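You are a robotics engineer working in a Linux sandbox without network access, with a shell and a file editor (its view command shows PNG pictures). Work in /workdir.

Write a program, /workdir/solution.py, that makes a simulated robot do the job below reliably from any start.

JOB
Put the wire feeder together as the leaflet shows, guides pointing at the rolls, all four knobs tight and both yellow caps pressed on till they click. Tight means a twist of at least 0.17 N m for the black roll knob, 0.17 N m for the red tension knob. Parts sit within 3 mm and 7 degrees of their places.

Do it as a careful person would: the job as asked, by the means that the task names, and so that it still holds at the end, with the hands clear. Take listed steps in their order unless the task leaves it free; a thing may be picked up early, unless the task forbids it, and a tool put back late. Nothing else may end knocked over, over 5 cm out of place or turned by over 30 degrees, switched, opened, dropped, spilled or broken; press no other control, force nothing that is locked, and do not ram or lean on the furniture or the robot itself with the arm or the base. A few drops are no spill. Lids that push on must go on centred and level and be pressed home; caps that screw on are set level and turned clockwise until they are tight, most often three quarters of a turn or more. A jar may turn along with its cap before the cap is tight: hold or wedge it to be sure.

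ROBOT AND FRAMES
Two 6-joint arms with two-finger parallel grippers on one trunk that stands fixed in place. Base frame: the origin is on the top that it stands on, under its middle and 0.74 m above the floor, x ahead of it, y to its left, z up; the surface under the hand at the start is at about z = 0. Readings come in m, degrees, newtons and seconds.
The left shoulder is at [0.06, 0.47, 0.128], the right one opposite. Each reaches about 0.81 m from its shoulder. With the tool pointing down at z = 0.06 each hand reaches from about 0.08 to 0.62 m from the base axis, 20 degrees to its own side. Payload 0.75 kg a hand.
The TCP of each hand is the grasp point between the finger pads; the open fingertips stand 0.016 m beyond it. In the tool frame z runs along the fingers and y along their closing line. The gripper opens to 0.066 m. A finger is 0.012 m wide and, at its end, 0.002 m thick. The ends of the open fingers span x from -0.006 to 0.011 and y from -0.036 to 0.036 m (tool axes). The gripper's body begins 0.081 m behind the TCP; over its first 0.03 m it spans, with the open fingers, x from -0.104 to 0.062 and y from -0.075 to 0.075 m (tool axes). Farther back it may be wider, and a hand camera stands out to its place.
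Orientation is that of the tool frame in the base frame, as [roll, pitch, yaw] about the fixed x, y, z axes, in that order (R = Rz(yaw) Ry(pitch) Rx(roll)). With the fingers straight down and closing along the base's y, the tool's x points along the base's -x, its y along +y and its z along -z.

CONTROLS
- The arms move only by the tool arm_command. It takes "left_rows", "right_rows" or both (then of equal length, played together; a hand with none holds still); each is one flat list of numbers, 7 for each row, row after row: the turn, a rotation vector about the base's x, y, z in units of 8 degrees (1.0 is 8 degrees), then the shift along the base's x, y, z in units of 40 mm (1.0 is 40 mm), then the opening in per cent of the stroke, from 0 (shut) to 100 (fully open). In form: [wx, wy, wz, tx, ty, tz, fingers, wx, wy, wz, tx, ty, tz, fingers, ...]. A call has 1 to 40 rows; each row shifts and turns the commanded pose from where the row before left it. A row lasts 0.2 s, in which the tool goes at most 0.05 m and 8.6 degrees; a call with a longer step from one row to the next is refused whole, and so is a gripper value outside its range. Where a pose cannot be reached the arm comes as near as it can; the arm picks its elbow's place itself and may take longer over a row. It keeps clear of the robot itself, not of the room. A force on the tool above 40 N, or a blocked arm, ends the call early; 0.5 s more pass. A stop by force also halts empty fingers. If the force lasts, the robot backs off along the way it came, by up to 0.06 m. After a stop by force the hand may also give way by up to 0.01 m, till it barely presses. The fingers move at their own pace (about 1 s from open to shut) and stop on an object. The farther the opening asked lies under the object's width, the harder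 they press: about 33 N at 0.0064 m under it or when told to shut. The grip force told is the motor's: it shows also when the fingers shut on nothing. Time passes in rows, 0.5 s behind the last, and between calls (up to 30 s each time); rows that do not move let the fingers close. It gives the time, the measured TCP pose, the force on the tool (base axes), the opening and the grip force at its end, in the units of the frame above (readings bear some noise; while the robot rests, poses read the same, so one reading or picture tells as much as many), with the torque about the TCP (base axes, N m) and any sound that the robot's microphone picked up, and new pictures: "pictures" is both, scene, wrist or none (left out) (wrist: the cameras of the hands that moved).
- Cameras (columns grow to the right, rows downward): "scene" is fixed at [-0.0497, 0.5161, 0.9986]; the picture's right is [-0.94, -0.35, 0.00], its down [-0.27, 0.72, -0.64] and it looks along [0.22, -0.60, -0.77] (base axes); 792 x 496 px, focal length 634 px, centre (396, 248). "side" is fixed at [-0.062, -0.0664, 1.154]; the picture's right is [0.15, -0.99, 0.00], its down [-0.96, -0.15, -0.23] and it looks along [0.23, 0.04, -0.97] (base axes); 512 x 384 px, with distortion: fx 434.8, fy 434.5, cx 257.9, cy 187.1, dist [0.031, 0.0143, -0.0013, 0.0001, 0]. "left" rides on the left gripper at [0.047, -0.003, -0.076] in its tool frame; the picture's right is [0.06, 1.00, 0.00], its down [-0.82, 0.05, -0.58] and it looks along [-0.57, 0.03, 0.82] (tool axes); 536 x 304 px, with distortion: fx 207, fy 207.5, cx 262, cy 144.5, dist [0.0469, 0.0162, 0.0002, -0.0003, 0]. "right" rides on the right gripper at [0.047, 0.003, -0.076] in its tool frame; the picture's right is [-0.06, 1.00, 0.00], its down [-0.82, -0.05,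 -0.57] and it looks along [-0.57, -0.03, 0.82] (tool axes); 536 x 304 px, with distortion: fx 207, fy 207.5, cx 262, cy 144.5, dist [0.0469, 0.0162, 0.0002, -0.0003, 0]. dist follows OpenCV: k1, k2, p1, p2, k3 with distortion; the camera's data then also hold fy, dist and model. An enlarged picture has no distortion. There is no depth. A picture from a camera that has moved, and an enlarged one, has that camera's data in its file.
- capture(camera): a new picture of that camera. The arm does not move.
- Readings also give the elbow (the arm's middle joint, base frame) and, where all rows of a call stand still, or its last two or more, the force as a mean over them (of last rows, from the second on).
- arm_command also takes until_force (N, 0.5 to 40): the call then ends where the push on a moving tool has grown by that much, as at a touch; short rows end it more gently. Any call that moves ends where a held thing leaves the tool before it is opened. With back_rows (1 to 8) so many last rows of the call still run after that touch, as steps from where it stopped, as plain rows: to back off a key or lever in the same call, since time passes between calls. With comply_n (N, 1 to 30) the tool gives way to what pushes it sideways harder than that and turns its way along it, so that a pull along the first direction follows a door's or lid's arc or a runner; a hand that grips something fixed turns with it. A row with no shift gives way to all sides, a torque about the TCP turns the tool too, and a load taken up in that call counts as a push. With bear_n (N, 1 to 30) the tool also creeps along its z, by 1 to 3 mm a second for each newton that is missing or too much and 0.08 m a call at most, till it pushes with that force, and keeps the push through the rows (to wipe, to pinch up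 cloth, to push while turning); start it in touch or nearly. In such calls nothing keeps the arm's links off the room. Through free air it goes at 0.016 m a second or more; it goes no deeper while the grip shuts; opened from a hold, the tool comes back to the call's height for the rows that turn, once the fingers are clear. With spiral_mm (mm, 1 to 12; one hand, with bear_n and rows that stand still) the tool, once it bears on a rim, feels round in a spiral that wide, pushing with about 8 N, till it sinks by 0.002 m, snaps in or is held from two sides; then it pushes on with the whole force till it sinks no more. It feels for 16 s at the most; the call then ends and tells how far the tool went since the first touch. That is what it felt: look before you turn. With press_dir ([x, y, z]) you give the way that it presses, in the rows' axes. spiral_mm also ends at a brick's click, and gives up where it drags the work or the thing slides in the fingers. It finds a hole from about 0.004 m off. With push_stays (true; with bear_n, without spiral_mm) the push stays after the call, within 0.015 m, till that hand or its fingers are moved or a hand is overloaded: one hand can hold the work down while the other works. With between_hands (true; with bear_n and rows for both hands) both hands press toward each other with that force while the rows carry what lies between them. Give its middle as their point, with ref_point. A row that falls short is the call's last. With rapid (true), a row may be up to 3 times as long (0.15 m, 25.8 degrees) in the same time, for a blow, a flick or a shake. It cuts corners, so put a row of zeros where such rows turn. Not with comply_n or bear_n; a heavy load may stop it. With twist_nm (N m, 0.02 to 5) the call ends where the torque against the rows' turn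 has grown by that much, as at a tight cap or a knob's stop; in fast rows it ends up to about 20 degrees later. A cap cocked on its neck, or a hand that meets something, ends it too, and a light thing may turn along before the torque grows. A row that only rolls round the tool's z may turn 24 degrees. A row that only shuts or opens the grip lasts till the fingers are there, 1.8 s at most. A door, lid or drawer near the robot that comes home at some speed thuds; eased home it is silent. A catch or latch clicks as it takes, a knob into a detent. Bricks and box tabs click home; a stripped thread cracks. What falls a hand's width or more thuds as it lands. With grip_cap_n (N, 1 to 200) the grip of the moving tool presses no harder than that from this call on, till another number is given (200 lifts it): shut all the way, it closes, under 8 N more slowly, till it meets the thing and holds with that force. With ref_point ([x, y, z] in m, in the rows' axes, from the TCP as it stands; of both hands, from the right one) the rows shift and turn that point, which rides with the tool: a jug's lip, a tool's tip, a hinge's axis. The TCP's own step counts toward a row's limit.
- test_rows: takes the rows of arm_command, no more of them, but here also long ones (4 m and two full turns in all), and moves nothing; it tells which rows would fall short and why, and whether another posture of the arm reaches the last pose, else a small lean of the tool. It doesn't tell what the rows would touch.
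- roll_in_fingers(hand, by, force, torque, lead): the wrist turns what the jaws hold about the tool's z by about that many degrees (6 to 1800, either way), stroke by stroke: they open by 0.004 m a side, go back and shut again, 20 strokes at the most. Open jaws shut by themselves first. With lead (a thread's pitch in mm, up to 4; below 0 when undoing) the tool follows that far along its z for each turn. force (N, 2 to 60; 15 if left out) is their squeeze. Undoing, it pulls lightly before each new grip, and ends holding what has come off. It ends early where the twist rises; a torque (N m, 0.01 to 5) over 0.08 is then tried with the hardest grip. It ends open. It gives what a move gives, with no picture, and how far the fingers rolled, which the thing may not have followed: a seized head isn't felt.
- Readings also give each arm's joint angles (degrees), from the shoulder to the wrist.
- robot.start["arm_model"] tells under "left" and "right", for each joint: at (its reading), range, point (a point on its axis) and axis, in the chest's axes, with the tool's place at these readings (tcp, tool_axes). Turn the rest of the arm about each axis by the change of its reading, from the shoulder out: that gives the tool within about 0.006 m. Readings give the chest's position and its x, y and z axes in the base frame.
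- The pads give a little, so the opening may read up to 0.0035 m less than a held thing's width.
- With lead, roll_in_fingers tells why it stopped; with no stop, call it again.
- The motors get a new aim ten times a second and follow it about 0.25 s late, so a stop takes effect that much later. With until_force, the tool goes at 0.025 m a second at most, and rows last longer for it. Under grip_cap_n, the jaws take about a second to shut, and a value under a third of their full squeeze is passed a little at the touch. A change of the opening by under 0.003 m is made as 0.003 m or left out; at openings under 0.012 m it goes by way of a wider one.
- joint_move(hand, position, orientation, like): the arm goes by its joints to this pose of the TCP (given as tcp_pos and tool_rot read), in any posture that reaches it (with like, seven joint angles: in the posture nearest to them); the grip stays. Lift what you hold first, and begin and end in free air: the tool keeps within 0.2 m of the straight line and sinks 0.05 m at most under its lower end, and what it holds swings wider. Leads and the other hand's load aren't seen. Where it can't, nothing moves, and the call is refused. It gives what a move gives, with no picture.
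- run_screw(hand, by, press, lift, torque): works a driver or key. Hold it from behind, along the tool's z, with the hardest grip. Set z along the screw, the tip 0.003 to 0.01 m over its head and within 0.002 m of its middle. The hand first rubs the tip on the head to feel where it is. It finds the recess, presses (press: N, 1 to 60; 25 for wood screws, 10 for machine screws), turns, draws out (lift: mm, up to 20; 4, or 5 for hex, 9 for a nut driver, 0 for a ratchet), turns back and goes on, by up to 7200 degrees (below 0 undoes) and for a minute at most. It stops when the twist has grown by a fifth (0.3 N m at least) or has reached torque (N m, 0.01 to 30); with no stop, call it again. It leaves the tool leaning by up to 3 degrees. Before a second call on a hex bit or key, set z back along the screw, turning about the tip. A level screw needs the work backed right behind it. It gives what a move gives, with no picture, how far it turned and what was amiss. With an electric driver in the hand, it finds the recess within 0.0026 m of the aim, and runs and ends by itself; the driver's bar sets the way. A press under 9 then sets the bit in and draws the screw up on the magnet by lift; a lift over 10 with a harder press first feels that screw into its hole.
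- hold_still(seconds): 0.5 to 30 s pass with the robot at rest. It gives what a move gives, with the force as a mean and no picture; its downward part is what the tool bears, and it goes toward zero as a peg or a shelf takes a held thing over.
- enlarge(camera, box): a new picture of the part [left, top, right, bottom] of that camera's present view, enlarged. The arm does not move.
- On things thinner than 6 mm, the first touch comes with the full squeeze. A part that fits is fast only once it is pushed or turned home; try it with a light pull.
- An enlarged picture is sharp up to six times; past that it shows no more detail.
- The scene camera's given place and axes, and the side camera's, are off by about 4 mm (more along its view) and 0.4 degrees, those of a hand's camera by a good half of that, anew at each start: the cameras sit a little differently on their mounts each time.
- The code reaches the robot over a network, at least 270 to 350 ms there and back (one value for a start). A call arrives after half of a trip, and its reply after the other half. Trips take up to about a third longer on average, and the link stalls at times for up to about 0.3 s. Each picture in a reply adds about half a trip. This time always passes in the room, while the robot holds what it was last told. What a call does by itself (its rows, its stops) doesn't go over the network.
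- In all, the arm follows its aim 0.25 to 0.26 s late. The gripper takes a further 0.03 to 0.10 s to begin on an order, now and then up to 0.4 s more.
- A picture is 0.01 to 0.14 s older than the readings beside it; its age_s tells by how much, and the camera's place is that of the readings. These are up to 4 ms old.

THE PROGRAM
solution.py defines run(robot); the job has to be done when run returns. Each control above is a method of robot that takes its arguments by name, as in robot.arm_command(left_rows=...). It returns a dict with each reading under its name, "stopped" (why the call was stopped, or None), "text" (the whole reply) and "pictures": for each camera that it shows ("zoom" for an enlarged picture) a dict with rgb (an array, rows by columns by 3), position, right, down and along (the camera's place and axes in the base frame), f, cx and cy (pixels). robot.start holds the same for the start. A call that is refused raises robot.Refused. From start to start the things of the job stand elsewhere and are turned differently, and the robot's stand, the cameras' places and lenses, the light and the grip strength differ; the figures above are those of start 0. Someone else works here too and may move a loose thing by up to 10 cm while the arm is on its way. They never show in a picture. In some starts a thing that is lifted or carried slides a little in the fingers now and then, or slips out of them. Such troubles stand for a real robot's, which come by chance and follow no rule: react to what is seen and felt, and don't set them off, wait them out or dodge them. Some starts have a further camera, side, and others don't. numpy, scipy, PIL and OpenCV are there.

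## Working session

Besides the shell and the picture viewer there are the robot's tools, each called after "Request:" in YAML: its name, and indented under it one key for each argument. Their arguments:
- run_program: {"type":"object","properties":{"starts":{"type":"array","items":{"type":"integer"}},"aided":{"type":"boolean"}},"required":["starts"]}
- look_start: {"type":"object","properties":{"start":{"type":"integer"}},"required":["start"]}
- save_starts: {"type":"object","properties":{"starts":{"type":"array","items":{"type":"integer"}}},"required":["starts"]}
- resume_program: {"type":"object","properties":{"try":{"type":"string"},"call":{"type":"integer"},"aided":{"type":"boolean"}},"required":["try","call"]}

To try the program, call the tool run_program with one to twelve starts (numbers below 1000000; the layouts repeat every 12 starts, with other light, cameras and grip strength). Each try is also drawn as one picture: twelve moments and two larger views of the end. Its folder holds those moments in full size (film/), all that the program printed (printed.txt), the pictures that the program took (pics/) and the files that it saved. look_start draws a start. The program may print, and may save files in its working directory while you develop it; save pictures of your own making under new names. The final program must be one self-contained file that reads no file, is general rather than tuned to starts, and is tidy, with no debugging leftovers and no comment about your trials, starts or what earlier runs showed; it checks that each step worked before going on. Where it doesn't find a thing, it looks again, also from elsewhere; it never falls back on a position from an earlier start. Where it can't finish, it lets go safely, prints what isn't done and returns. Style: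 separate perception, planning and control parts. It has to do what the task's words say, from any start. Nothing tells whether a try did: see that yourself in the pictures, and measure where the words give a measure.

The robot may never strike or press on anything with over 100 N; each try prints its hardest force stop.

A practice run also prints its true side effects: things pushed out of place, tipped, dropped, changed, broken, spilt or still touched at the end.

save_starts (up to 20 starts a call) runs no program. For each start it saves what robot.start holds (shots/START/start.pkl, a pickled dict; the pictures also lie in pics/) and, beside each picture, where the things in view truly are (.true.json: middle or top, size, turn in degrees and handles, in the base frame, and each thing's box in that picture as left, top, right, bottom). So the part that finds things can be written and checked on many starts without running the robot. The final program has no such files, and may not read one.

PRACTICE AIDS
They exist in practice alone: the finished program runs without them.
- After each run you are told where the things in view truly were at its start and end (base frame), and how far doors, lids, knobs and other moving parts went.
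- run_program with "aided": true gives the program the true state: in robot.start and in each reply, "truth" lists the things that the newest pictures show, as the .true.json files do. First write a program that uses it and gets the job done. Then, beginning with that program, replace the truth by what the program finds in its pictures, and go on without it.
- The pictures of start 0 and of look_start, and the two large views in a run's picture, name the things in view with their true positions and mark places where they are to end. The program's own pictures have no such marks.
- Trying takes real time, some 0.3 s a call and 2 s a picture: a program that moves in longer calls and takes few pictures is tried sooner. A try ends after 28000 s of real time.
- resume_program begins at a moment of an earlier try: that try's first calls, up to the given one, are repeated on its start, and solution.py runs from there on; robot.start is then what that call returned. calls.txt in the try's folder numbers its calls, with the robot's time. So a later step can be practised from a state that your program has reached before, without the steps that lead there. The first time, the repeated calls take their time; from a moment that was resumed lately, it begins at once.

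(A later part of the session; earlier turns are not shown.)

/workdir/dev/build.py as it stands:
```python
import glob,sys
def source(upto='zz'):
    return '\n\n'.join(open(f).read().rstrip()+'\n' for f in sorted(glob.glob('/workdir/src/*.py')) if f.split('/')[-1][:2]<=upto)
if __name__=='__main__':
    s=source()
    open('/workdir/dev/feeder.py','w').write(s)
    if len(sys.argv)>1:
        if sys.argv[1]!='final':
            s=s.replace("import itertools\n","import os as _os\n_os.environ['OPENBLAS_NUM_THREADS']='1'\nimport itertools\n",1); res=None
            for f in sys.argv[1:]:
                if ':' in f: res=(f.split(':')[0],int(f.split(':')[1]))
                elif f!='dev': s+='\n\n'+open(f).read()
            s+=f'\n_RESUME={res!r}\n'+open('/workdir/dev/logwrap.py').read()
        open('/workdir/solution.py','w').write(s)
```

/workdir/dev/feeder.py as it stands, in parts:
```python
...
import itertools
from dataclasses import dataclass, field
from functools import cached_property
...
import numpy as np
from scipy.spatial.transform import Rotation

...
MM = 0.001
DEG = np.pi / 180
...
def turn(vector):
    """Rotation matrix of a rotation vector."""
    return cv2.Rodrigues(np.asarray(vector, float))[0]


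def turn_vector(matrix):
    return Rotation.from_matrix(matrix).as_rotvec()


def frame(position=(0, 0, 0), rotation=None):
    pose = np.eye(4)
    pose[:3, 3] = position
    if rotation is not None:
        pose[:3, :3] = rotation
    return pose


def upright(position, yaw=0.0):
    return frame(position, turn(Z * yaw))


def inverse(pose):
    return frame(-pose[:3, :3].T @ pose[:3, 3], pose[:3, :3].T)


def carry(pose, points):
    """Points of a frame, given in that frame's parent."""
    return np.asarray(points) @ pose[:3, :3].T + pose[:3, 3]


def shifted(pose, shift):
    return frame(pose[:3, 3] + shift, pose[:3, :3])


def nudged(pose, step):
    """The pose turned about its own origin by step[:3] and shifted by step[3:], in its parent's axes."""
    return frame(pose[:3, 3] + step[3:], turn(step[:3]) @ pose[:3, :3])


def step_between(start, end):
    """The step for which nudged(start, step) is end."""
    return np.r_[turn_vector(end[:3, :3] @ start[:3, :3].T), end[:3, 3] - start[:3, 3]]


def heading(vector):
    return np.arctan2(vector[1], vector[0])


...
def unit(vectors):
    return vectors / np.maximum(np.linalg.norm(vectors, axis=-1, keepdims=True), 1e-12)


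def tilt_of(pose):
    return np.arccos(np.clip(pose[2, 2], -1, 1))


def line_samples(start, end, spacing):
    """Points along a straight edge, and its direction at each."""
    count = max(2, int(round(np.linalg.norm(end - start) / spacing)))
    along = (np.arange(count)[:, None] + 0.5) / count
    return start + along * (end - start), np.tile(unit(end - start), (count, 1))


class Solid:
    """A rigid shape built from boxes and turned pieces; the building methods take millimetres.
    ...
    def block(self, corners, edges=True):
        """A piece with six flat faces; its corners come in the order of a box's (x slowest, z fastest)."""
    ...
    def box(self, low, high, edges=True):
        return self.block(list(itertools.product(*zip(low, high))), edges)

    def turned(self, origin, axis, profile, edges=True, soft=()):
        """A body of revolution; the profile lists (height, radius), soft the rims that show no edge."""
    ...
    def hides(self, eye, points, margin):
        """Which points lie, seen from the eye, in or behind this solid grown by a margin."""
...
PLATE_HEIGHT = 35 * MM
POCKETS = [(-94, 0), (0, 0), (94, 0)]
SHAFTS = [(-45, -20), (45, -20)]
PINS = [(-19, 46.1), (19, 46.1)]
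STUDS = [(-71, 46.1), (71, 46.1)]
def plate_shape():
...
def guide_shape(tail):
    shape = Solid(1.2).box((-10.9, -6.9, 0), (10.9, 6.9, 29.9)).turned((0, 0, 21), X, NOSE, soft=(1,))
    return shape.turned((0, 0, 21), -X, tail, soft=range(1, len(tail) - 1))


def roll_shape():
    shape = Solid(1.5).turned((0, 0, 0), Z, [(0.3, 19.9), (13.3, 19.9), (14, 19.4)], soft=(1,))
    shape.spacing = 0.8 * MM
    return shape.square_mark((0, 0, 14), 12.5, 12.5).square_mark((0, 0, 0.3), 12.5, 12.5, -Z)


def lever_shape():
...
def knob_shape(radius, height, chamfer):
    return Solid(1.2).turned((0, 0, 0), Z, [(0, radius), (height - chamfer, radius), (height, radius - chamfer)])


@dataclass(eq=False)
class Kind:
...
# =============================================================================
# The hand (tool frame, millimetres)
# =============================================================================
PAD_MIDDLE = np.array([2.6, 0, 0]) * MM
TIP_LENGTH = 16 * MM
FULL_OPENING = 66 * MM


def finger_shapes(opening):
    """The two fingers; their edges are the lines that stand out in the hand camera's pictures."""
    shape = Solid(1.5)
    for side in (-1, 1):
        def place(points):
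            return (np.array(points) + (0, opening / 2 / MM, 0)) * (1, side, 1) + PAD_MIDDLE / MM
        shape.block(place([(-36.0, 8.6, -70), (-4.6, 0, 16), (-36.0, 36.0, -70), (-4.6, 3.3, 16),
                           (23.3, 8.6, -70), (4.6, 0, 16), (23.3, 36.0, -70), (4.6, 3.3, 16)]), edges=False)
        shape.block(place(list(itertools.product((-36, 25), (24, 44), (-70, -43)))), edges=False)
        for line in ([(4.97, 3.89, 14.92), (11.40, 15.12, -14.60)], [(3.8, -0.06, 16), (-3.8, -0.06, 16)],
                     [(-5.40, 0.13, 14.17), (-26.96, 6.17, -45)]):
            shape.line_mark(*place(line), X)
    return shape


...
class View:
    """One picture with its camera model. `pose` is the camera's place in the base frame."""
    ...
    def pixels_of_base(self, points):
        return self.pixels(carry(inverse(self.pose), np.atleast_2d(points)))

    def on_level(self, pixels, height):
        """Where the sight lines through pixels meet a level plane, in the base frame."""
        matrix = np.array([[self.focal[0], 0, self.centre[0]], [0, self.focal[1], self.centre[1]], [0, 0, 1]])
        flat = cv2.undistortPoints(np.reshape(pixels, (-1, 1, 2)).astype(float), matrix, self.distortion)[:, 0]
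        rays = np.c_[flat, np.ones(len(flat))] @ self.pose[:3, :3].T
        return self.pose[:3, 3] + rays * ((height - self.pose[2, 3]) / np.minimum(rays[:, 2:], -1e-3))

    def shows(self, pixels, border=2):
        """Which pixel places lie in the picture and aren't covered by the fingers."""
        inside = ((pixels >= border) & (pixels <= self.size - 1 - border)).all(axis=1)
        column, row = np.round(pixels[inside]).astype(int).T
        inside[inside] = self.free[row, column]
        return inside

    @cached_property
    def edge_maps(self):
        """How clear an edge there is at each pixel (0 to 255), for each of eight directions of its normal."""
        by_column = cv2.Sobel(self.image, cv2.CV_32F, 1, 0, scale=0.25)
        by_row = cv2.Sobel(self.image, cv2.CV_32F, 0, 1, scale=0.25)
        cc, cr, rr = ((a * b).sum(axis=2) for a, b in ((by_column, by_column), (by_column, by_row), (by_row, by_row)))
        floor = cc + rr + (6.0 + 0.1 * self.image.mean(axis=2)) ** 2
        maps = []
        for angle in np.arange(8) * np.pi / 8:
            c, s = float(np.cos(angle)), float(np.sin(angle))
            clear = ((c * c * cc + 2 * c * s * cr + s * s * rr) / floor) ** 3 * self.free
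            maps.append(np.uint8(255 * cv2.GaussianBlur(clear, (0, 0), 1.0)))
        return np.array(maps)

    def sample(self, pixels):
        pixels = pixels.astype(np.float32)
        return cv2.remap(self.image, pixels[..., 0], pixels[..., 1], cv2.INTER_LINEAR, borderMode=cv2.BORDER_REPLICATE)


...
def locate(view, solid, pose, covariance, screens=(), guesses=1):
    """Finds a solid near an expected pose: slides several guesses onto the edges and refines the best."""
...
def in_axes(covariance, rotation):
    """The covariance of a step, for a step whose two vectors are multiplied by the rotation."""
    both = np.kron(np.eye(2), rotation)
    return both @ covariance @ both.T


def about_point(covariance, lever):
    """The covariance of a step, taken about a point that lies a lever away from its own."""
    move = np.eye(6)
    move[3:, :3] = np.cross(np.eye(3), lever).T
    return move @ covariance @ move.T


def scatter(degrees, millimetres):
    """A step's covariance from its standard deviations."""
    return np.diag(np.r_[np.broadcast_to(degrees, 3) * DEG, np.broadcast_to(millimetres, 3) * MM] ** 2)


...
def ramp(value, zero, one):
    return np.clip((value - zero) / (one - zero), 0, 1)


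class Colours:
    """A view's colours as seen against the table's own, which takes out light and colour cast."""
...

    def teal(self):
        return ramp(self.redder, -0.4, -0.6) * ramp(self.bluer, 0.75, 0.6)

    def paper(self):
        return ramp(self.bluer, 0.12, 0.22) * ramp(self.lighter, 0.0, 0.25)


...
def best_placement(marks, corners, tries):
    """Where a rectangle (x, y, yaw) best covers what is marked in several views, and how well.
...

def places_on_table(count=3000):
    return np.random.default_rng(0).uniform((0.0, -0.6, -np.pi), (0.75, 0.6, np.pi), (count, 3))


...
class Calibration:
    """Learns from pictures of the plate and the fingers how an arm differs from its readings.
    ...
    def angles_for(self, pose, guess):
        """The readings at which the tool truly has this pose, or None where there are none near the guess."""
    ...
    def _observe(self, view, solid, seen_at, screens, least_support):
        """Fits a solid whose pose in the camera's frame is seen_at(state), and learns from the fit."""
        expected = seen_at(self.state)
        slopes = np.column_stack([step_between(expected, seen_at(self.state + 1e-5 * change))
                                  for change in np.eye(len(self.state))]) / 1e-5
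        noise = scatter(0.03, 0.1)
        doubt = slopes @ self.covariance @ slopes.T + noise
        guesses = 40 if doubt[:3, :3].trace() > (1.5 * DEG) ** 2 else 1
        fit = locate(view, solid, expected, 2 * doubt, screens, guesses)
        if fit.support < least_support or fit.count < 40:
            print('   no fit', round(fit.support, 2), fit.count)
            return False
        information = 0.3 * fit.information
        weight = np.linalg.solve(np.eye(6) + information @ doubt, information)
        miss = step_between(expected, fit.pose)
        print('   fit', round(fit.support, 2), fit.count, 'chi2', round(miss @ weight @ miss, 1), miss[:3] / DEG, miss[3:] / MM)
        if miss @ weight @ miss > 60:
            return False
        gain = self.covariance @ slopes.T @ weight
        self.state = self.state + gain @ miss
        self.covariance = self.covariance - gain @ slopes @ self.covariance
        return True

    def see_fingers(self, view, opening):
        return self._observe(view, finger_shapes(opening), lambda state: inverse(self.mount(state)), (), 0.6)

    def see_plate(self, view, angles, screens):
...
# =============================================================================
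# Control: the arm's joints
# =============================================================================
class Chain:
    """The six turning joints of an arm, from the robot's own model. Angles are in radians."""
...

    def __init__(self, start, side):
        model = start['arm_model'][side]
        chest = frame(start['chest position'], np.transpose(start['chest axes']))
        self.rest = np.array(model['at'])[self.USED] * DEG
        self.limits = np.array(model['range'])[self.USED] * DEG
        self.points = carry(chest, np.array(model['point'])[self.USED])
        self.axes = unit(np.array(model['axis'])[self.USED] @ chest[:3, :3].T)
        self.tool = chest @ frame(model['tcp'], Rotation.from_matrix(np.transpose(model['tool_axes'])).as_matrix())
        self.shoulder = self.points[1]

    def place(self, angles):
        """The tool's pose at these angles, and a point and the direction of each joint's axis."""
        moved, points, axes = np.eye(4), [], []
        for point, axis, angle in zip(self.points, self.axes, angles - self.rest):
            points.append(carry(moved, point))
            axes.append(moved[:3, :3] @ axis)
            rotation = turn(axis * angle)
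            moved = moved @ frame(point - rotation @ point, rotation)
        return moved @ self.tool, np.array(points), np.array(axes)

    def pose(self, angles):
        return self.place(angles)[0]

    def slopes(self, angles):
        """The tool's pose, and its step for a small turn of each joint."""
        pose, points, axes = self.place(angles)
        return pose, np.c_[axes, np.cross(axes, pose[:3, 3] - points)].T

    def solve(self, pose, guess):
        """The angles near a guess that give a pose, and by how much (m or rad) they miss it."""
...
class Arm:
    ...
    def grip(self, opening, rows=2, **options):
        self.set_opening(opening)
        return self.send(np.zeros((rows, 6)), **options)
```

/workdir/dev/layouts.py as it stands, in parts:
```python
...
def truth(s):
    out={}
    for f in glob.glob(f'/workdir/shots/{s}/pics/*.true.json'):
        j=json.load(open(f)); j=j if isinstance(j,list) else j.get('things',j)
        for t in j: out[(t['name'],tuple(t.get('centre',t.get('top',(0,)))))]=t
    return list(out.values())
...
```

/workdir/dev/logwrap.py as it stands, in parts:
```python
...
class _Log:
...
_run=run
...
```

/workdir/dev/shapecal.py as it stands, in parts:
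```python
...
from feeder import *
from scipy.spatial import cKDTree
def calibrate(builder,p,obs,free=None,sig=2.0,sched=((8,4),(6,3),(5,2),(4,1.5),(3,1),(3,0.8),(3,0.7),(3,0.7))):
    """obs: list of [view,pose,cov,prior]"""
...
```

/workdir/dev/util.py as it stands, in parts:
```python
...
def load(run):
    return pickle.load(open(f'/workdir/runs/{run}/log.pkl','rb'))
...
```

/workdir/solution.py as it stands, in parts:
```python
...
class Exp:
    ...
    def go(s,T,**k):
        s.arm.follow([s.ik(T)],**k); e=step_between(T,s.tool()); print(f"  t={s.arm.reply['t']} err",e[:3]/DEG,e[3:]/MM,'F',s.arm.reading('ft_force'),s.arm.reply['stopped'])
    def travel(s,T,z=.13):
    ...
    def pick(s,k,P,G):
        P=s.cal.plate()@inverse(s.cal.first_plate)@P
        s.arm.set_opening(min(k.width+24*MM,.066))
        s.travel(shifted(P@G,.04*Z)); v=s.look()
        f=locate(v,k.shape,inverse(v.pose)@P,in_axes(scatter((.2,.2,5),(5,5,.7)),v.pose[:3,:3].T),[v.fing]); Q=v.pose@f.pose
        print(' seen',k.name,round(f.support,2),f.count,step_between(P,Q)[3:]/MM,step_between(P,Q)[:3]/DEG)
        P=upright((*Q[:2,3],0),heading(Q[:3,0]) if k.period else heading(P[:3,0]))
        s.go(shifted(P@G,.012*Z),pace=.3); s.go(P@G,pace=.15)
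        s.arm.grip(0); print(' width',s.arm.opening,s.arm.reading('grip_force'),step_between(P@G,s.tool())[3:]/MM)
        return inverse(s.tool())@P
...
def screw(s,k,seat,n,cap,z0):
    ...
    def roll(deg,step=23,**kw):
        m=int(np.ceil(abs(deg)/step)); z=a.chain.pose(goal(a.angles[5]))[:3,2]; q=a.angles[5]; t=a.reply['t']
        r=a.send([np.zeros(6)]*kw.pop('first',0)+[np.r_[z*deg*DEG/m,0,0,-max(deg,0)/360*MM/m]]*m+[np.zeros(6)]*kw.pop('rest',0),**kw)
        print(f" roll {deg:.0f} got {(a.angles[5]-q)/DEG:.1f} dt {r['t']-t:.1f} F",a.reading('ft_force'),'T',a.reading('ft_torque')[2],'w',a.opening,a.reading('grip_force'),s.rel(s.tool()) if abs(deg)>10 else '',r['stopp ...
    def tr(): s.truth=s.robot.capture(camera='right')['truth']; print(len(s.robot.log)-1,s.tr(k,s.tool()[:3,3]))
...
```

View /workdir/tmp/a.png

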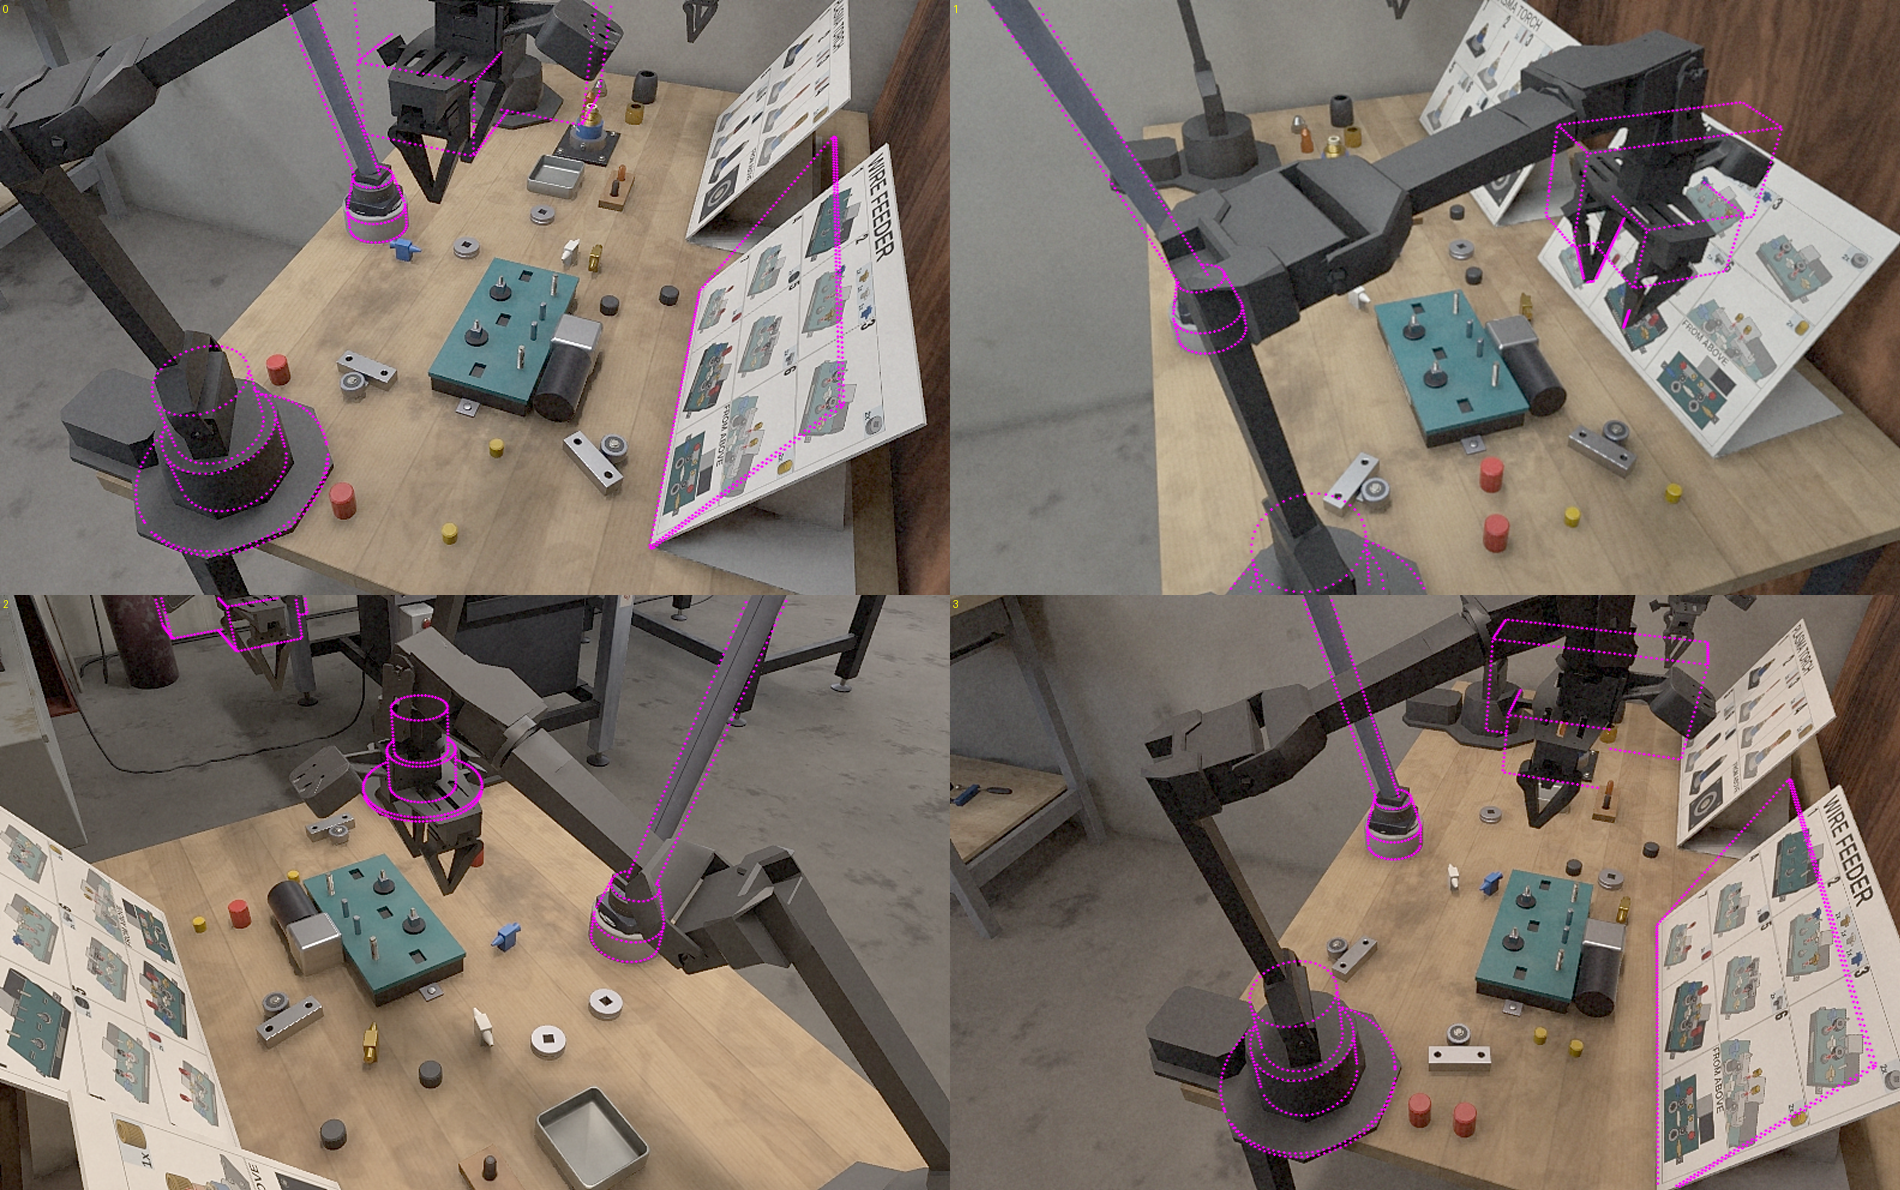

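```bash
cd /workdir && python3 - <<'E'
p='src/20_shapes.py'; s=open(p).read()
s=s[:s.index('@dataclass(eq=False)')]+'''def grip(point, width, degrees=90):
    """A pinch: where the pads' middle lies on the part, their closing line, and the width between them."""
    return np.array(point) * MM, turn(Z * degrees * DEG) @ X, width * MM


@dataclass(eq=False)
class Kind:
    """A sort of part. `period` is the turn after which it looks the same (0: it is round)."""
    name: str
    colour: str
    shape: Solid
    period: float
    grips: list

    @cached_property
    def spins(self):
        """The turns about its own axis that leave it as it is."""
        return [upright((0, 0, 0), angle) for angle in np.arange(0, 359 * DEG, self.period or 15 * DEG)]


@dataclass(eq=False)
class Step:
    """One part to fit. All heights count up from its seat: it first meets the plate at `entry`
    (with the point `leading` of its underside) and slides down freely as far as `rest`."""
    kind: Kind
    place: tuple
    yaw: float
    entry: float
    rest: float = 0.0
    fastening: str = ''
    leading: tuple = (0, 0)

    @property
    def seat(self):
        return upright(np.array(self.place) * MM, self.yaw)

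    def __str__(self):
        return f'{self.kind.name} ({("inlet side", "middle", "outlet side")[int(np.sign(self.place[0])) + 1]})'


NOSE = [(10.9, 4.95), (17.2, 4.95), (28.1, 1.7)]
PLATE = plate_shape()
PLATE_TOP = np.array([(-118, -55, 35), (118, -55, 35), (118, 70, 35), (-118, 70, 35)]) * MM

BLUE_GUIDE = Kind('blue guide', 'blue', guide_shape([(10.9, 4), (20.2, 6.9)]), 360 * DEG, [grip((0, 0, 20), 14)])
WHITE_GUIDE = Kind('white guide', 'white', guide_shape(NOSE), 180 * DEG, [grip((0, 0, 20), 14)])
BRASS_GUIDE = Kind('brass guide', 'yellow', guide_shape([(10.9, 5.5), (23, 5.5)]), 360 * DEG, [grip((0, 0, 20), 14)])
ROLL = Kind('drive roll', 'steel', roll_shape(), 90 * DEG, [grip((0, 0, 10), 40, degrees) for degrees in (90, 70, 110)])
ROLL_KNOB = Kind('black roll knob', 'black', knob_shape(12.7, 18, 1.6), 0, [grip((0, 0, 11.5), 25)])
LEVER = Kind('pressure arm', 'steel', lever_shape(), 360 * DEG, [grip((x, 0, 10.5), 24) for x in (-28, 28)])
CAP = Kind('yellow cap', 'yellow', knob_shape(8, 16, 1.3), 0, [grip((0, 0, 11.5), 16)])
TENSION_KNOB = Kind('red tension knob', 'red', knob_shape(12.7, 32, 1.6), 0, [grip((0, 0, 18), 25)])

LEAFLET_STEPS = [
    Step(BLUE_GUIDE, (*POCKETS[0], -8), 0, 8 * MM),
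    Step(WHITE_GUIDE, (*POCKETS[1], -8), 0, 8 * MM),
    Step(BRASS_GUIDE, (*POCKETS[2], -8), np.pi, 8 * MM),
    *(Step(ROLL, (*shaft, 6), 0, 13.5 * MM) for shaft in SHAFTS),
    *(Step(ROLL_KNOB, (*shaft, 20), 0, 10.5 * MM, 6 * MM, 'thread') for shaft in SHAFTS),
    *(Step(LEVER, (45 * side, 46.1, 0), 0, 33 * MM, leading=(26 * side, 0)) for side in (-1, 1)),
    *(Step(CAP, (*pin, 18), 0, 8 * MM, 3 * MM, 'snap') for pin in PINS),
    *(Step(TENSION_KNOB, (*stud, 18), 0, 15 * MM, 8 * MM, 'thread') for stud in STUDS),
]

LEAFLET_FACE = np.array([(-209, 0, 2), (209, 0, 2), (209, 151, 263), (-209, 151, 263)]) * MM
LEAFLET = Solid().block([(x, y, z) for x in (-211, 211) for y, z in ((-2, 0), (151, 265), (195, 0), (160, 265))], edges=False)
TABLE_GRID = np.array([(x, y, 0) for x in np.arange(-0.06, 0.66, 0.015) for y in np.arange(-0.58, 0.30, 0.015)])
'''
open(p,'w').write(s)

p='src/10_geometry.py'; s=open(p).read()
s+='''
    @cached_property
    def points(self):
        return np.concatenate(self.corners)

    @cached_property
    def middle(self):
        return (self.points.min(axis=0) + self.points.max(axis=0)) / 2

    @cached_property
    def radius(self):
        return np.linalg.norm(self.points - self.middle, axis=1).max()
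'''
s=s.replace('''def line_samples(''','''def turn_onto(start, end):
    """The smallest rotation that takes one direction to another."""
    return turn(unit(np.cross(start, end)) * np.arccos(np.clip(start @ end, -1, 1)))


def turned_about(pose, point, rotation):
    return frame(point + rotation @ (pose[:3, 3] - point), rotation @ pose[:3, :3])


def line_samples(''')
open(p,'w').write(s)

p='src/25_hand.py'; s=open(p).read()
s=s.replace("# The hand (tool frame, millimetres)","# The robot's own shapes (millimetres; the hand in its tool frame)")
s=s.replace('''TIP_LENGTH = 16 * MM
''','''PINCH = np.array([1.5, 0, 8]) * MM
FINGERS_DOWN = frame(rotation=turn(X * np.pi))
''')
s=s.replace('''FULL_OPENING = 66 * MM
''','''FULL_OPENING = 66 * MM
ARM_BASE = (Solid().turned((0, 0, 0), Z, [(0, 108), (10, 108)], edges=False)
            .turned((0, 0, 0), Z, [(10, 62), (80, 62), (160, 48)], edges=False)
            .box((-200, -55, 0), (0, 55, 60), edges=False))
TRUNK = (Solid().turned((0, 0, 0), Z, [(0, 47), (40, 47), (95, 32)], edges=False)
         .turned((0, 0, 60), unit(np.array([-0.3, 0, 1])), [(0, 22), (600, 22)], edges=False))
''')
s+='''

def hand_points(opening):
    """Points all over the fingers and the hand, to test what they would touch."""
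    finger = []
    for z in (16, 12, 7, 2, -4, -12, -22, -32):
        back = 16 - z
        finger += itertools.product(np.linspace(-5 - 0.36 * back, 5 + 0.22 * back, 3 + back // 12), (0, 3.5 + 0.38 * back), [z])
    finger += itertools.product((-36, -16, 5, 25), (6, 25, 44), (-43, -70, -111))
    finger = np.array(finger) + (PAD_MIDDLE + opening / 2 * Y) / MM
    body = [*itertools.product((-104, -75), (-25, 0, 25), (-80, -115, -150)), *itertools.product((62,), (-20, 20), (-70, -111)),
            *itertools.product((-35, 35), (-35, 35), (-150, -190, -230))]
    return np.concatenate([finger, finger * (1, -1, 1), body]) * MM
'''
open(p,'w').write(s)

p='src/30_fit.py'; s=open(p).read()
s=s.replace('''    def on_level(self, pixels, height):
        """Where the sight lines through pixels meet a level plane, in the base frame."""
        matrix = np.array([[self.focal[0], 0, self.centre[0]], [0, self.focal[1], self.centre[1]], [0, 0, 1]])
        flat = cv2.undistortPoints(np.reshape(pixels, (-1, 1, 2)).astype(float), matrix, self.distortion)[:, 0]
        rays = np.c_[flat, np.ones(len(flat))] @ self.pose[:3, :3].T
''','''    def rays(self, pixels):
        """The sight lines through pixels, in the camera's frame."""
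        matrix = np.array([[self.focal[0], 0, self.centre[0]], [0, self.focal[1], self.centre[1]], [0, 0, 1]])
        flat = cv2.undistortPoints(np.reshape(pixels, (-1, 1, 2)).astype(float), matrix, self.distortion)[:, 0]
        return np.c_[flat, np.ones(len(flat))]

    def leave_out(self, solid, camera):
        """Marks the pixels that show a solid close by as covered; the camera's pose is given in its frame."""
        columns, rows = np.meshgrid(*(np.arange(1.5, length, 4) for length in self.size))
        covered = solid.hides(camera[:3, 3], carry(camera, self.rays(np.dstack([columns, rows]))), 1.5 * MM)
        self.free &= cv2.resize(np.float32(covered.reshape(rows.shape)), tuple(self.size)) < 0.4

    def on_level(self, pixels, height):
        """Where the sight lines through pixels meet a level plane, in the base frame."""
        rays = self.rays(pixels) @ self.pose[:3, :3].T
''')
open(p,'w').write(s)

p='src/35_colour.py'; s=open(p).read()
s=s[:s.index('def places_on_table')]+'''def find_plate(views):
    """The plate's rough pose (it may be the wrong way round), or None."""
    tries = np.random.default_rng(0).uniform((0.0, -0.6, -np.pi), (0.65, 0.3, 0), (3000, 3))
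    pose, score = best_placement([(view, Colours(view).teal(), 1.0) for view in views], PLATE_TOP, tries)
    return shifted(pose, PLATE_HEIGHT * Z) if score > 0.2 else None


def find_leaflets(views, weights):
    """The poses of the leaflets, which stand on the table facing the robot."""
    marks = [(view, Colours(view).paper(), weight) for view, weight in zip(views, weights)]
    tries = np.random.default_rng(0).uniform((0.33, -0.55, -125 * DEG), (0.65, 0.5, -55 * DEG), (2000, 3))
    found = []
    while len(found) < 2:
        pose, score = best_placement(marks, LEAFLET_FACE, tries)
        print('   leaflet', carry(pose, (0, .0955, 0)) / MM, heading(pose[:3, 0]) / DEG, score)  #D
        if score < 0.1:
            break
        found.append(pose)
        tries = tries[np.linalg.norm(tries[:, :2] - pose[:2, 3], axis=1) > 0.42]
    return found
'''
open(p,'w').write(s)

p='src/50_kinematics.py'; s=open(p).read()
s=s.replace("# Control: the arm's joints","# Planning: the arm's joints")
s=s.replace('''        self.shoulder = self.points[1]
''','''        self.shoulder = self.points[1]
        upper, fore, hand = np.diff([*self.points[[1, 2, 4]], self.tool[:3, 3]], axis=0)
        self.upper_arm, self.forearm, self.hand = np.linalg.norm([upper, fore, hand], axis=1)
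        self.crank = np.arctan2(np.cross(Z, upper) @ self.axes[1], upper[2]) - self.rest[1]

    def wrist(self, pose):
        """Where the wrist is, seen from the shoulder, when the tool has this pose."""
        return pose[:3, 3] - self.hand * pose[:3, 2] - self.shoulder

    def elbow_up(self, pose):
        """About the angles that give a pose within reach, with the elbow up."""
        wrist = self.wrist(pose)
        reach, upper, fore = np.linalg.norm(wrist), self.upper_arm, self.forearm
        slope = np.arccos(wrist[2] / reach)
        shoulder = slope - np.arccos((reach ** 2 + upper ** 2 - fore ** 2) / (2 * reach * upper)) - self.crank
        forearm = slope + np.arccos((reach ** 2 + fore ** 2 - upper ** 2) / (2 * reach * fore))
        from_forearm = (turn(Z * heading(wrist)) @ turn(Y * forearm)).T @ pose[:3, :3]
        return np.array([heading(wrist), shoulder, forearm - shoulder, heading(from_forearm[:, 2]),
                         tilt_of(from_forearm), heading(from_forearm[2] * (-1, 1, 1))])
''')
s=s.replace('''    def __init__(self, start, side):
        model = start['arm_model'][side]''','''    def __init__(self, start, side='right'):
        model = start['arm_model'][side]''')
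open(p,'w').write(s)

p='src/40_calibration.py'; s=open(p).read()
s=s.replace("fit.count)\n            return False","fit.count)  #D\n            return False").replace("miss[3:] / MM)\n","miss[3:] / MM)  #D\n")
open(p,'w').write(s)

p='dev/build.py'; s=open(p).read()
s=s.replace("        open('/workdir/solution.py'","        else: s=''.join(l for l in s.splitlines(True) if not l.rstrip().endswith('#D'))\n        open('/workdir/solution.py'")
open(p,'w').write(s)
E
cat >> src/00_head.py <<'E'
np.set_printoptions(precision=1, suppress=True, linewidth=200)  #D
E
cat > src/45_bench.py <<'E'
# =============================================================================
# Perception: what stands on the bench
# =============================================================================

@dataclass(eq=False)
class Part:
    """A part and its pose: in the base frame, or in the tool's while it is held."""
    kind: Kind
    pose: np.ndarray
    seen_from: float = np.inf

    @property
    def middle(self):
        return carry(self.pose, self.kind.shape.middle)


class Bench:
    """What is known of the things on the table; it learns from each picture of the hand camera."""

    def __init__(self, calibration):
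        self.calibration = calibration
        self.leaflets = []
        self.loose = []
        self.fitted = []

    def seat(self, step):
        return self.calibration.plate() @ step.seat

    def solids(self, but=None):
        """Everything that is in the way of the hand or of the view, as (shape, pose)."""
        fixed = [(PLATE, self.calibration.plate()), (TRUNK, frame()), (ARM_BASE, frame(self.calibration.chain.shoulder * (1, 1, 0)))]
        return (fixed + [(LEAFLET, pose) for pose in self.leaflets]
                + [(step.kind.shape, shifted(self.seat(step), step.rest * Z * 0)) for step in self.fitted if step is not but]
                + [(part.kind.shape, part.pose) for part in self.loose if part is not but])

    def screens(self, view, but=None, margin=1.5 * MM):
        return [(shape, inverse(view.pose) @ pose, margin) for shape, pose in self.solids(but)]

    def missing(self):
        """The kinds of which fewer parts are known than the job still needs."""
        kinds = [step.kind for step in LEAFLET_STEPS if step not in self.fitted]
        return [kind for kind in dict.fromkeys(kinds) if kinds.count(kind) > sum(part.kind is kind for part in self.loose)]

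    def take_in(self, picture, angles, opening, held=None):
        """Turns a picture of the hand camera into a view with its true pose, learning from the plate in it."""
        calibration, view = self.calibration, View(picture)
        view.leave_out(finger_shapes(opening), calibration.mount())
        view.pose = calibration.tool(angles) @ calibration.mount()
        screens = self.screens(view)[1:]
        if held:
            screens.append((held.kind.shape, inverse(calibration.mount()) @ held.pose, 4 * MM))
        view.shows_plate = calibration.see_plate(view, angles, screens)
        view.pose = calibration.tool(angles) @ calibration.mount()
        return view

    def see_held(self, picture, opening, held):
        """Measures how a part sits in the fingers."""
        mount, view = self.calibration.mount(), View(picture)
        doubt = about_point(scatter((1, 4, 2), (2, 0.5, 2)), held.pose[:3, 3] - PINCH)
        fit = locate(view, held.kind.shape, inverse(mount) @ held.pose, in_axes(doubt, mount[:3, :3].T),
                     [(finger_shapes(opening), inverse(mount), 0.3 * MM)], guesses=10)
        moved = step_between(held.pose, mount @ fit.pose)  #D
        print('   held', round(fit.support, 2), fit.count, moved[:3] / DEG, moved[3:] / MM)  #D
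        held.pose = mount @ fit.pose

    def see_seated(self, view, step):
        """How a part that should be on its seat lies, in the seat's frame; None if it isn't seen there."""
        doubt = in_axes(scatter((2, 2, 3 if step.kind.period else 0.01), (0.7, 0.7, 3)), view.pose[:3, :3].T)
        fit = locate(view, step.kind.shape, inverse(view.pose) @ self.seat(step), doubt, self.screens(view, step, 0))
        found = inverse(self.seat(step)) @ view.pose @ fit.pose
        print('   seated', round(fit.support, 2), fit.count, turn_vector(found[:3, :3]) / DEG, found[:3, 3] / MM)  #D
        return found if fit.support > 0.25 else None

    def scan(self, view):
        pass
E
cat > src/55_planner.py <<'E'
# =============================================================================
# Planning: grasps, routes and places to look from
# =============================================================================

@dataclass
class Grasp:
    """A way to take hold of a part: the tool's pose, and the part's pose in the tool once it is held."""
    tool: np.ndarray
    hold: np.ndarray
    width: float
    opening: float = FULL_OPENING
    hover: np.ndarray = None
    cost: float = 0.0


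class Planner:
    """Chooses poses and ways for the hand that it can reach and that touch nothing."""

    REACH = 0.592
    HOVER = 42 * MM
    PITCHES = np.array([0, 12, 22, 32, 42, 50, 56]) * DEG

    def __init__(self, bench):
        self.bench, self.calibration, self.chain = bench, bench.calibration, bench.calibration.chain

    def posture(self, pose):
        """The joint readings for a true pose of the tool, or None where it has no comfortable ones."""
        if not 0.12 < np.linalg.norm(self.chain.wrist(pose)) < self.REACH:
            return None
        angles = self.calibration.angles_for(pose, self.chain.elbow_up(pose))
        if angles is None or angles[4] < 12 * DEG or abs(angles[3]) > 100 * DEG:
            return None
        return angles if (np.abs(self.chain.limits - angles[:, None]).min() > 4 * DEG
                          and (np.clip(angles, *self.chain.limits.T) == angles).all()) else None

    def above(self, pose, rise):
        """The pose raised, and drawn toward the shoulder where it would be out of reach."""
        wrist = self.chain.wrist(pose) + rise * Z
        farthest = np.sqrt((self.REACH - MM) ** 2 - wrist[2] ** 2)
        return shifted(pose, rise * Z - wrist * (1, 1, 0) * max(0.0, 1 - farthest / np.hypot(*wrist[:2])))

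    @staticmethod
    def clearance(points, solids):
        """The least distance of points from solids, up to 30 mm."""
        least = 30 * MM
        for shape, pose in solids:
            local = carry(inverse(pose), points)
            near = local[np.linalg.norm(local - shape.middle, axis=1) < shape.radius + least]
            if len(near):
                least = min(least, shape.clearance(near).min())
        return least

    def route(self, start, goal, opening, held=None):
        """Postures that lead to the goal over everything in the way, no higher than need be."""
        points, solids = hand_points(opening), self.bench.solids()
        if held:
            points = np.r_[points, carry(held.pose, held.kind.shape.points)]

        def room(pose):
            placed = carry(pose, points)
            return min(self.clearance(placed, solids), placed[:, 2].min() - 25 * MM)

        ends = [self.calibration.tool(angles) for angles in (start, goal)]
        room_at_ends = np.array([room(pose) for pose in ends])

        def spare(pose):
            away = np.linalg.norm([pose[:3, 3] - end[:3, 3] for end in ends], axis=1)
            return room(pose) - min(22 * MM, (room_at_ends - 3 * MM + 0.2 * away).min())

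        options = []
        for height in (0, 0.09, 0.12, 0.15, 0.19, 0.25, 0.32):
            vias = [self.posture(self.above(pose, height - pose[2, 3])) for pose in ends if pose[2, 3] < height]
            if any(via is None for via in vias):
                continue
            path = [*vias, goal]
            samples = np.concatenate([np.linspace(a, b, 3 + int(np.abs((b - a) * (1, 1, 1, 0.5, 0.5, 0.25)).max() / 0.04))
                                      for a, b in zip([start, *path], path)])
            options.append((min(spare(self.calibration.tool(angles)) for angles in samples), path))
            if options[-1][0] >= 0:
                break
        if options[-1][0] < 0: print('   ROUTE TIGHT', [round(o[0] / MM) for o in options])  #D
        return max(options, key=lambda option: option[0])[1]

    def pinches(self, part, pitch, roll=0.0):
        """The grasps of a part for which the tool leans this much from the vertical."""
        for spin, (point, closing, width) in itertools.product(part.kind.spins, part.kind.grips):
            pose = part.pose @ spin
            point, closing = carry(pose, point), pose[:3, :3] @ closing
            if abs(closing[2]) > 0.14:
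                continue
            for across, lean in itertools.product((closing, -closing), {(r, p, 0.0) for r in (-roll, roll) for p in (-pitch, pitch)}):
                down = unit(across[2] * across - Z)
                axes = np.column_stack([np.cross(across, down), across, down]) @ turn(lean)
                tool = frame(point - axes @ PINCH, axes)
                rise = max(0.0, 2 * MM - carry(tool, hand_points(width + 16 * MM))[:, 2].min())
                if rise < 4 * MM:
                    tool = shifted(tool, rise * Z)
                    yield Grasp(tool, inverse(tool) @ turned_about(pose, point, turn_onto(across, axes[:, 1])), width)

    def _weigh(self, grasp, solids, angles):
        """Sets a grasp's opening, hover posture and cost; tells whether it can be done."""
        hover_pose = self.above(grasp.tool, self.HOVER)
        grasp.hover = self.posture(hover_pose)
        if grasp.hover is None or self.posture(grasp.tool) is None:
            return False
        way_down = [nudged(grasp.tool, share * step_between(grasp.tool, hover_pose)) for share in (0, 0.4)]
        rooms = []
        for gap in (12 * MM, 8 * MM, 5 * MM):
            opening = min(grasp.width + 2 * gap, FULL_OPENING)
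            points = np.concatenate([carry(pose, hand_points(opening)) for pose in way_down])
            rooms.append((min(self.clearance(points, solids), 2 * gap), opening))
            if rooms[-1][0] > gap:
                break
        room, grasp.opening = max(rooms)
        grasp.cost = 10 * np.exp(-room / (5 * MM)) + 0.15 * abs(grasp.hover[5] - angles[5])
        return room > 1.5 * MM

    def placement(self, step, hold, angles):
        """The best way to bring a held part to its seat: (cost, turn of the part on the seat), or None."""
        pinch = carry(inverse(hold), PINCH)
        if tilt_of(FINGERS_DOWN @ hold) > 15 * DEG or np.linalg.norm(pinch[:2] - np.array(step.leading) * MM) > 12 * MM:
            return None
        width = step.kind.grips[0][2]
        points, solids, options = hand_points(width + 10 * MM), self.bench.solids(), []
        for spin in step.kind.spins[::1 if step.kind.period else 3]:
            tool = self.bench.seat(step) @ spin @ inverse(hold)
            posture = self.posture(tool)
            if posture is not None and abs(posture[5]) < 160 * DEG:
                room = self.clearance(carry(tool, points) + (step.rest + 4 * MM) * Z, solids)
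                if room > 0:
                    options.append((5 * np.exp(-room / (2 * MM)) + 0.15 * abs(posture[5] - angles[5]), spin))
        return min(options, key=lambda option: option[0], default=None)

    def grasp_for(self, part, step, angles):
        """A grasp from which the part can go straight to its seat, or else one to move it by; None if there is none."""
        solids = self.bench.solids(but=part)
        plain = [grasp for grasp in self.pinches(part, 0.0) if self._weigh(grasp, solids, angles)]
        direct = []
        for grasp in sorted(plain, key=lambda grasp: grasp.cost)[:8]:
            placement = self.placement(step, grasp.hold, grasp.hover)
            if placement:
                direct.append((grasp.cost + placement[0], grasp))
        if direct:
            return min(direct, key=lambda option: option[0])[1]
        for roll, pitch in sorted(itertools.product((0.0, 10 * DEG, 18 * DEG), self.PITCHES), key=lambda lean: 2.5 * lean[0] + lean[1]):
            grasps = [grasp for grasp in self.pinches(part, pitch, roll) if self._weigh(grasp, solids, angles)]
            if grasps:
                return min(grasps, key=lambda grasp: grasp.cost)
        return None

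    def set_down(self, held, opening, angles):
        """A pose of the tool that stands a held part on a free spot within easy reach, or None."""
        solids, here = self.bench.solids(), self.calibration.tool(angles)[:3, 3]
        out = TABLE_GRID - self.chain.shoulder * (1, 1, 0)
        spots = TABLE_GRID[(np.abs(np.linalg.norm(out, axis=1) - 0.36) < 0.16) & self.bench.bare_table()]
        room = np.min([shape.clearance(carry(inverse(pose), spots + 5 * MM * Z)) for shape, pose in solids], axis=0)
        merit = np.minimum(room - held.kind.shape.radius, 45 * MM) - 0.05 * np.linalg.norm(spots - here, axis=1)
        points = hand_points(opening + 24 * MM)
        for spot in spots[np.argsort(-merit)[:60:3]]:
            options = []
            for yaw in np.arange(0, 360, 30) * DEG:
                tool = upright(spot, yaw) @ inverse(held.pose)
                posture, placed = self.posture(tool), carry(tool, points)
                if (posture is not None and placed[:, 2].min() > -MM and self.clearance(placed, solids) > 12 * MM
                        and self.posture(self.above(tool, self.HOVER)) is not None):
                    options.append((abs(posture[5] - angles[5]) + abs(posture[3]), tool))
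            if options:
                return min(options, key=lambda option: option[0])[1]
        return None

    def viewpoints(self):
        """Poses of the tool from which to look over the table."""
        return [upright(self.chain.shoulder * (1, 1, 0) + turn(Z * way) @ (out, 0, 0.19), yaw) @ FINGERS_DOWN
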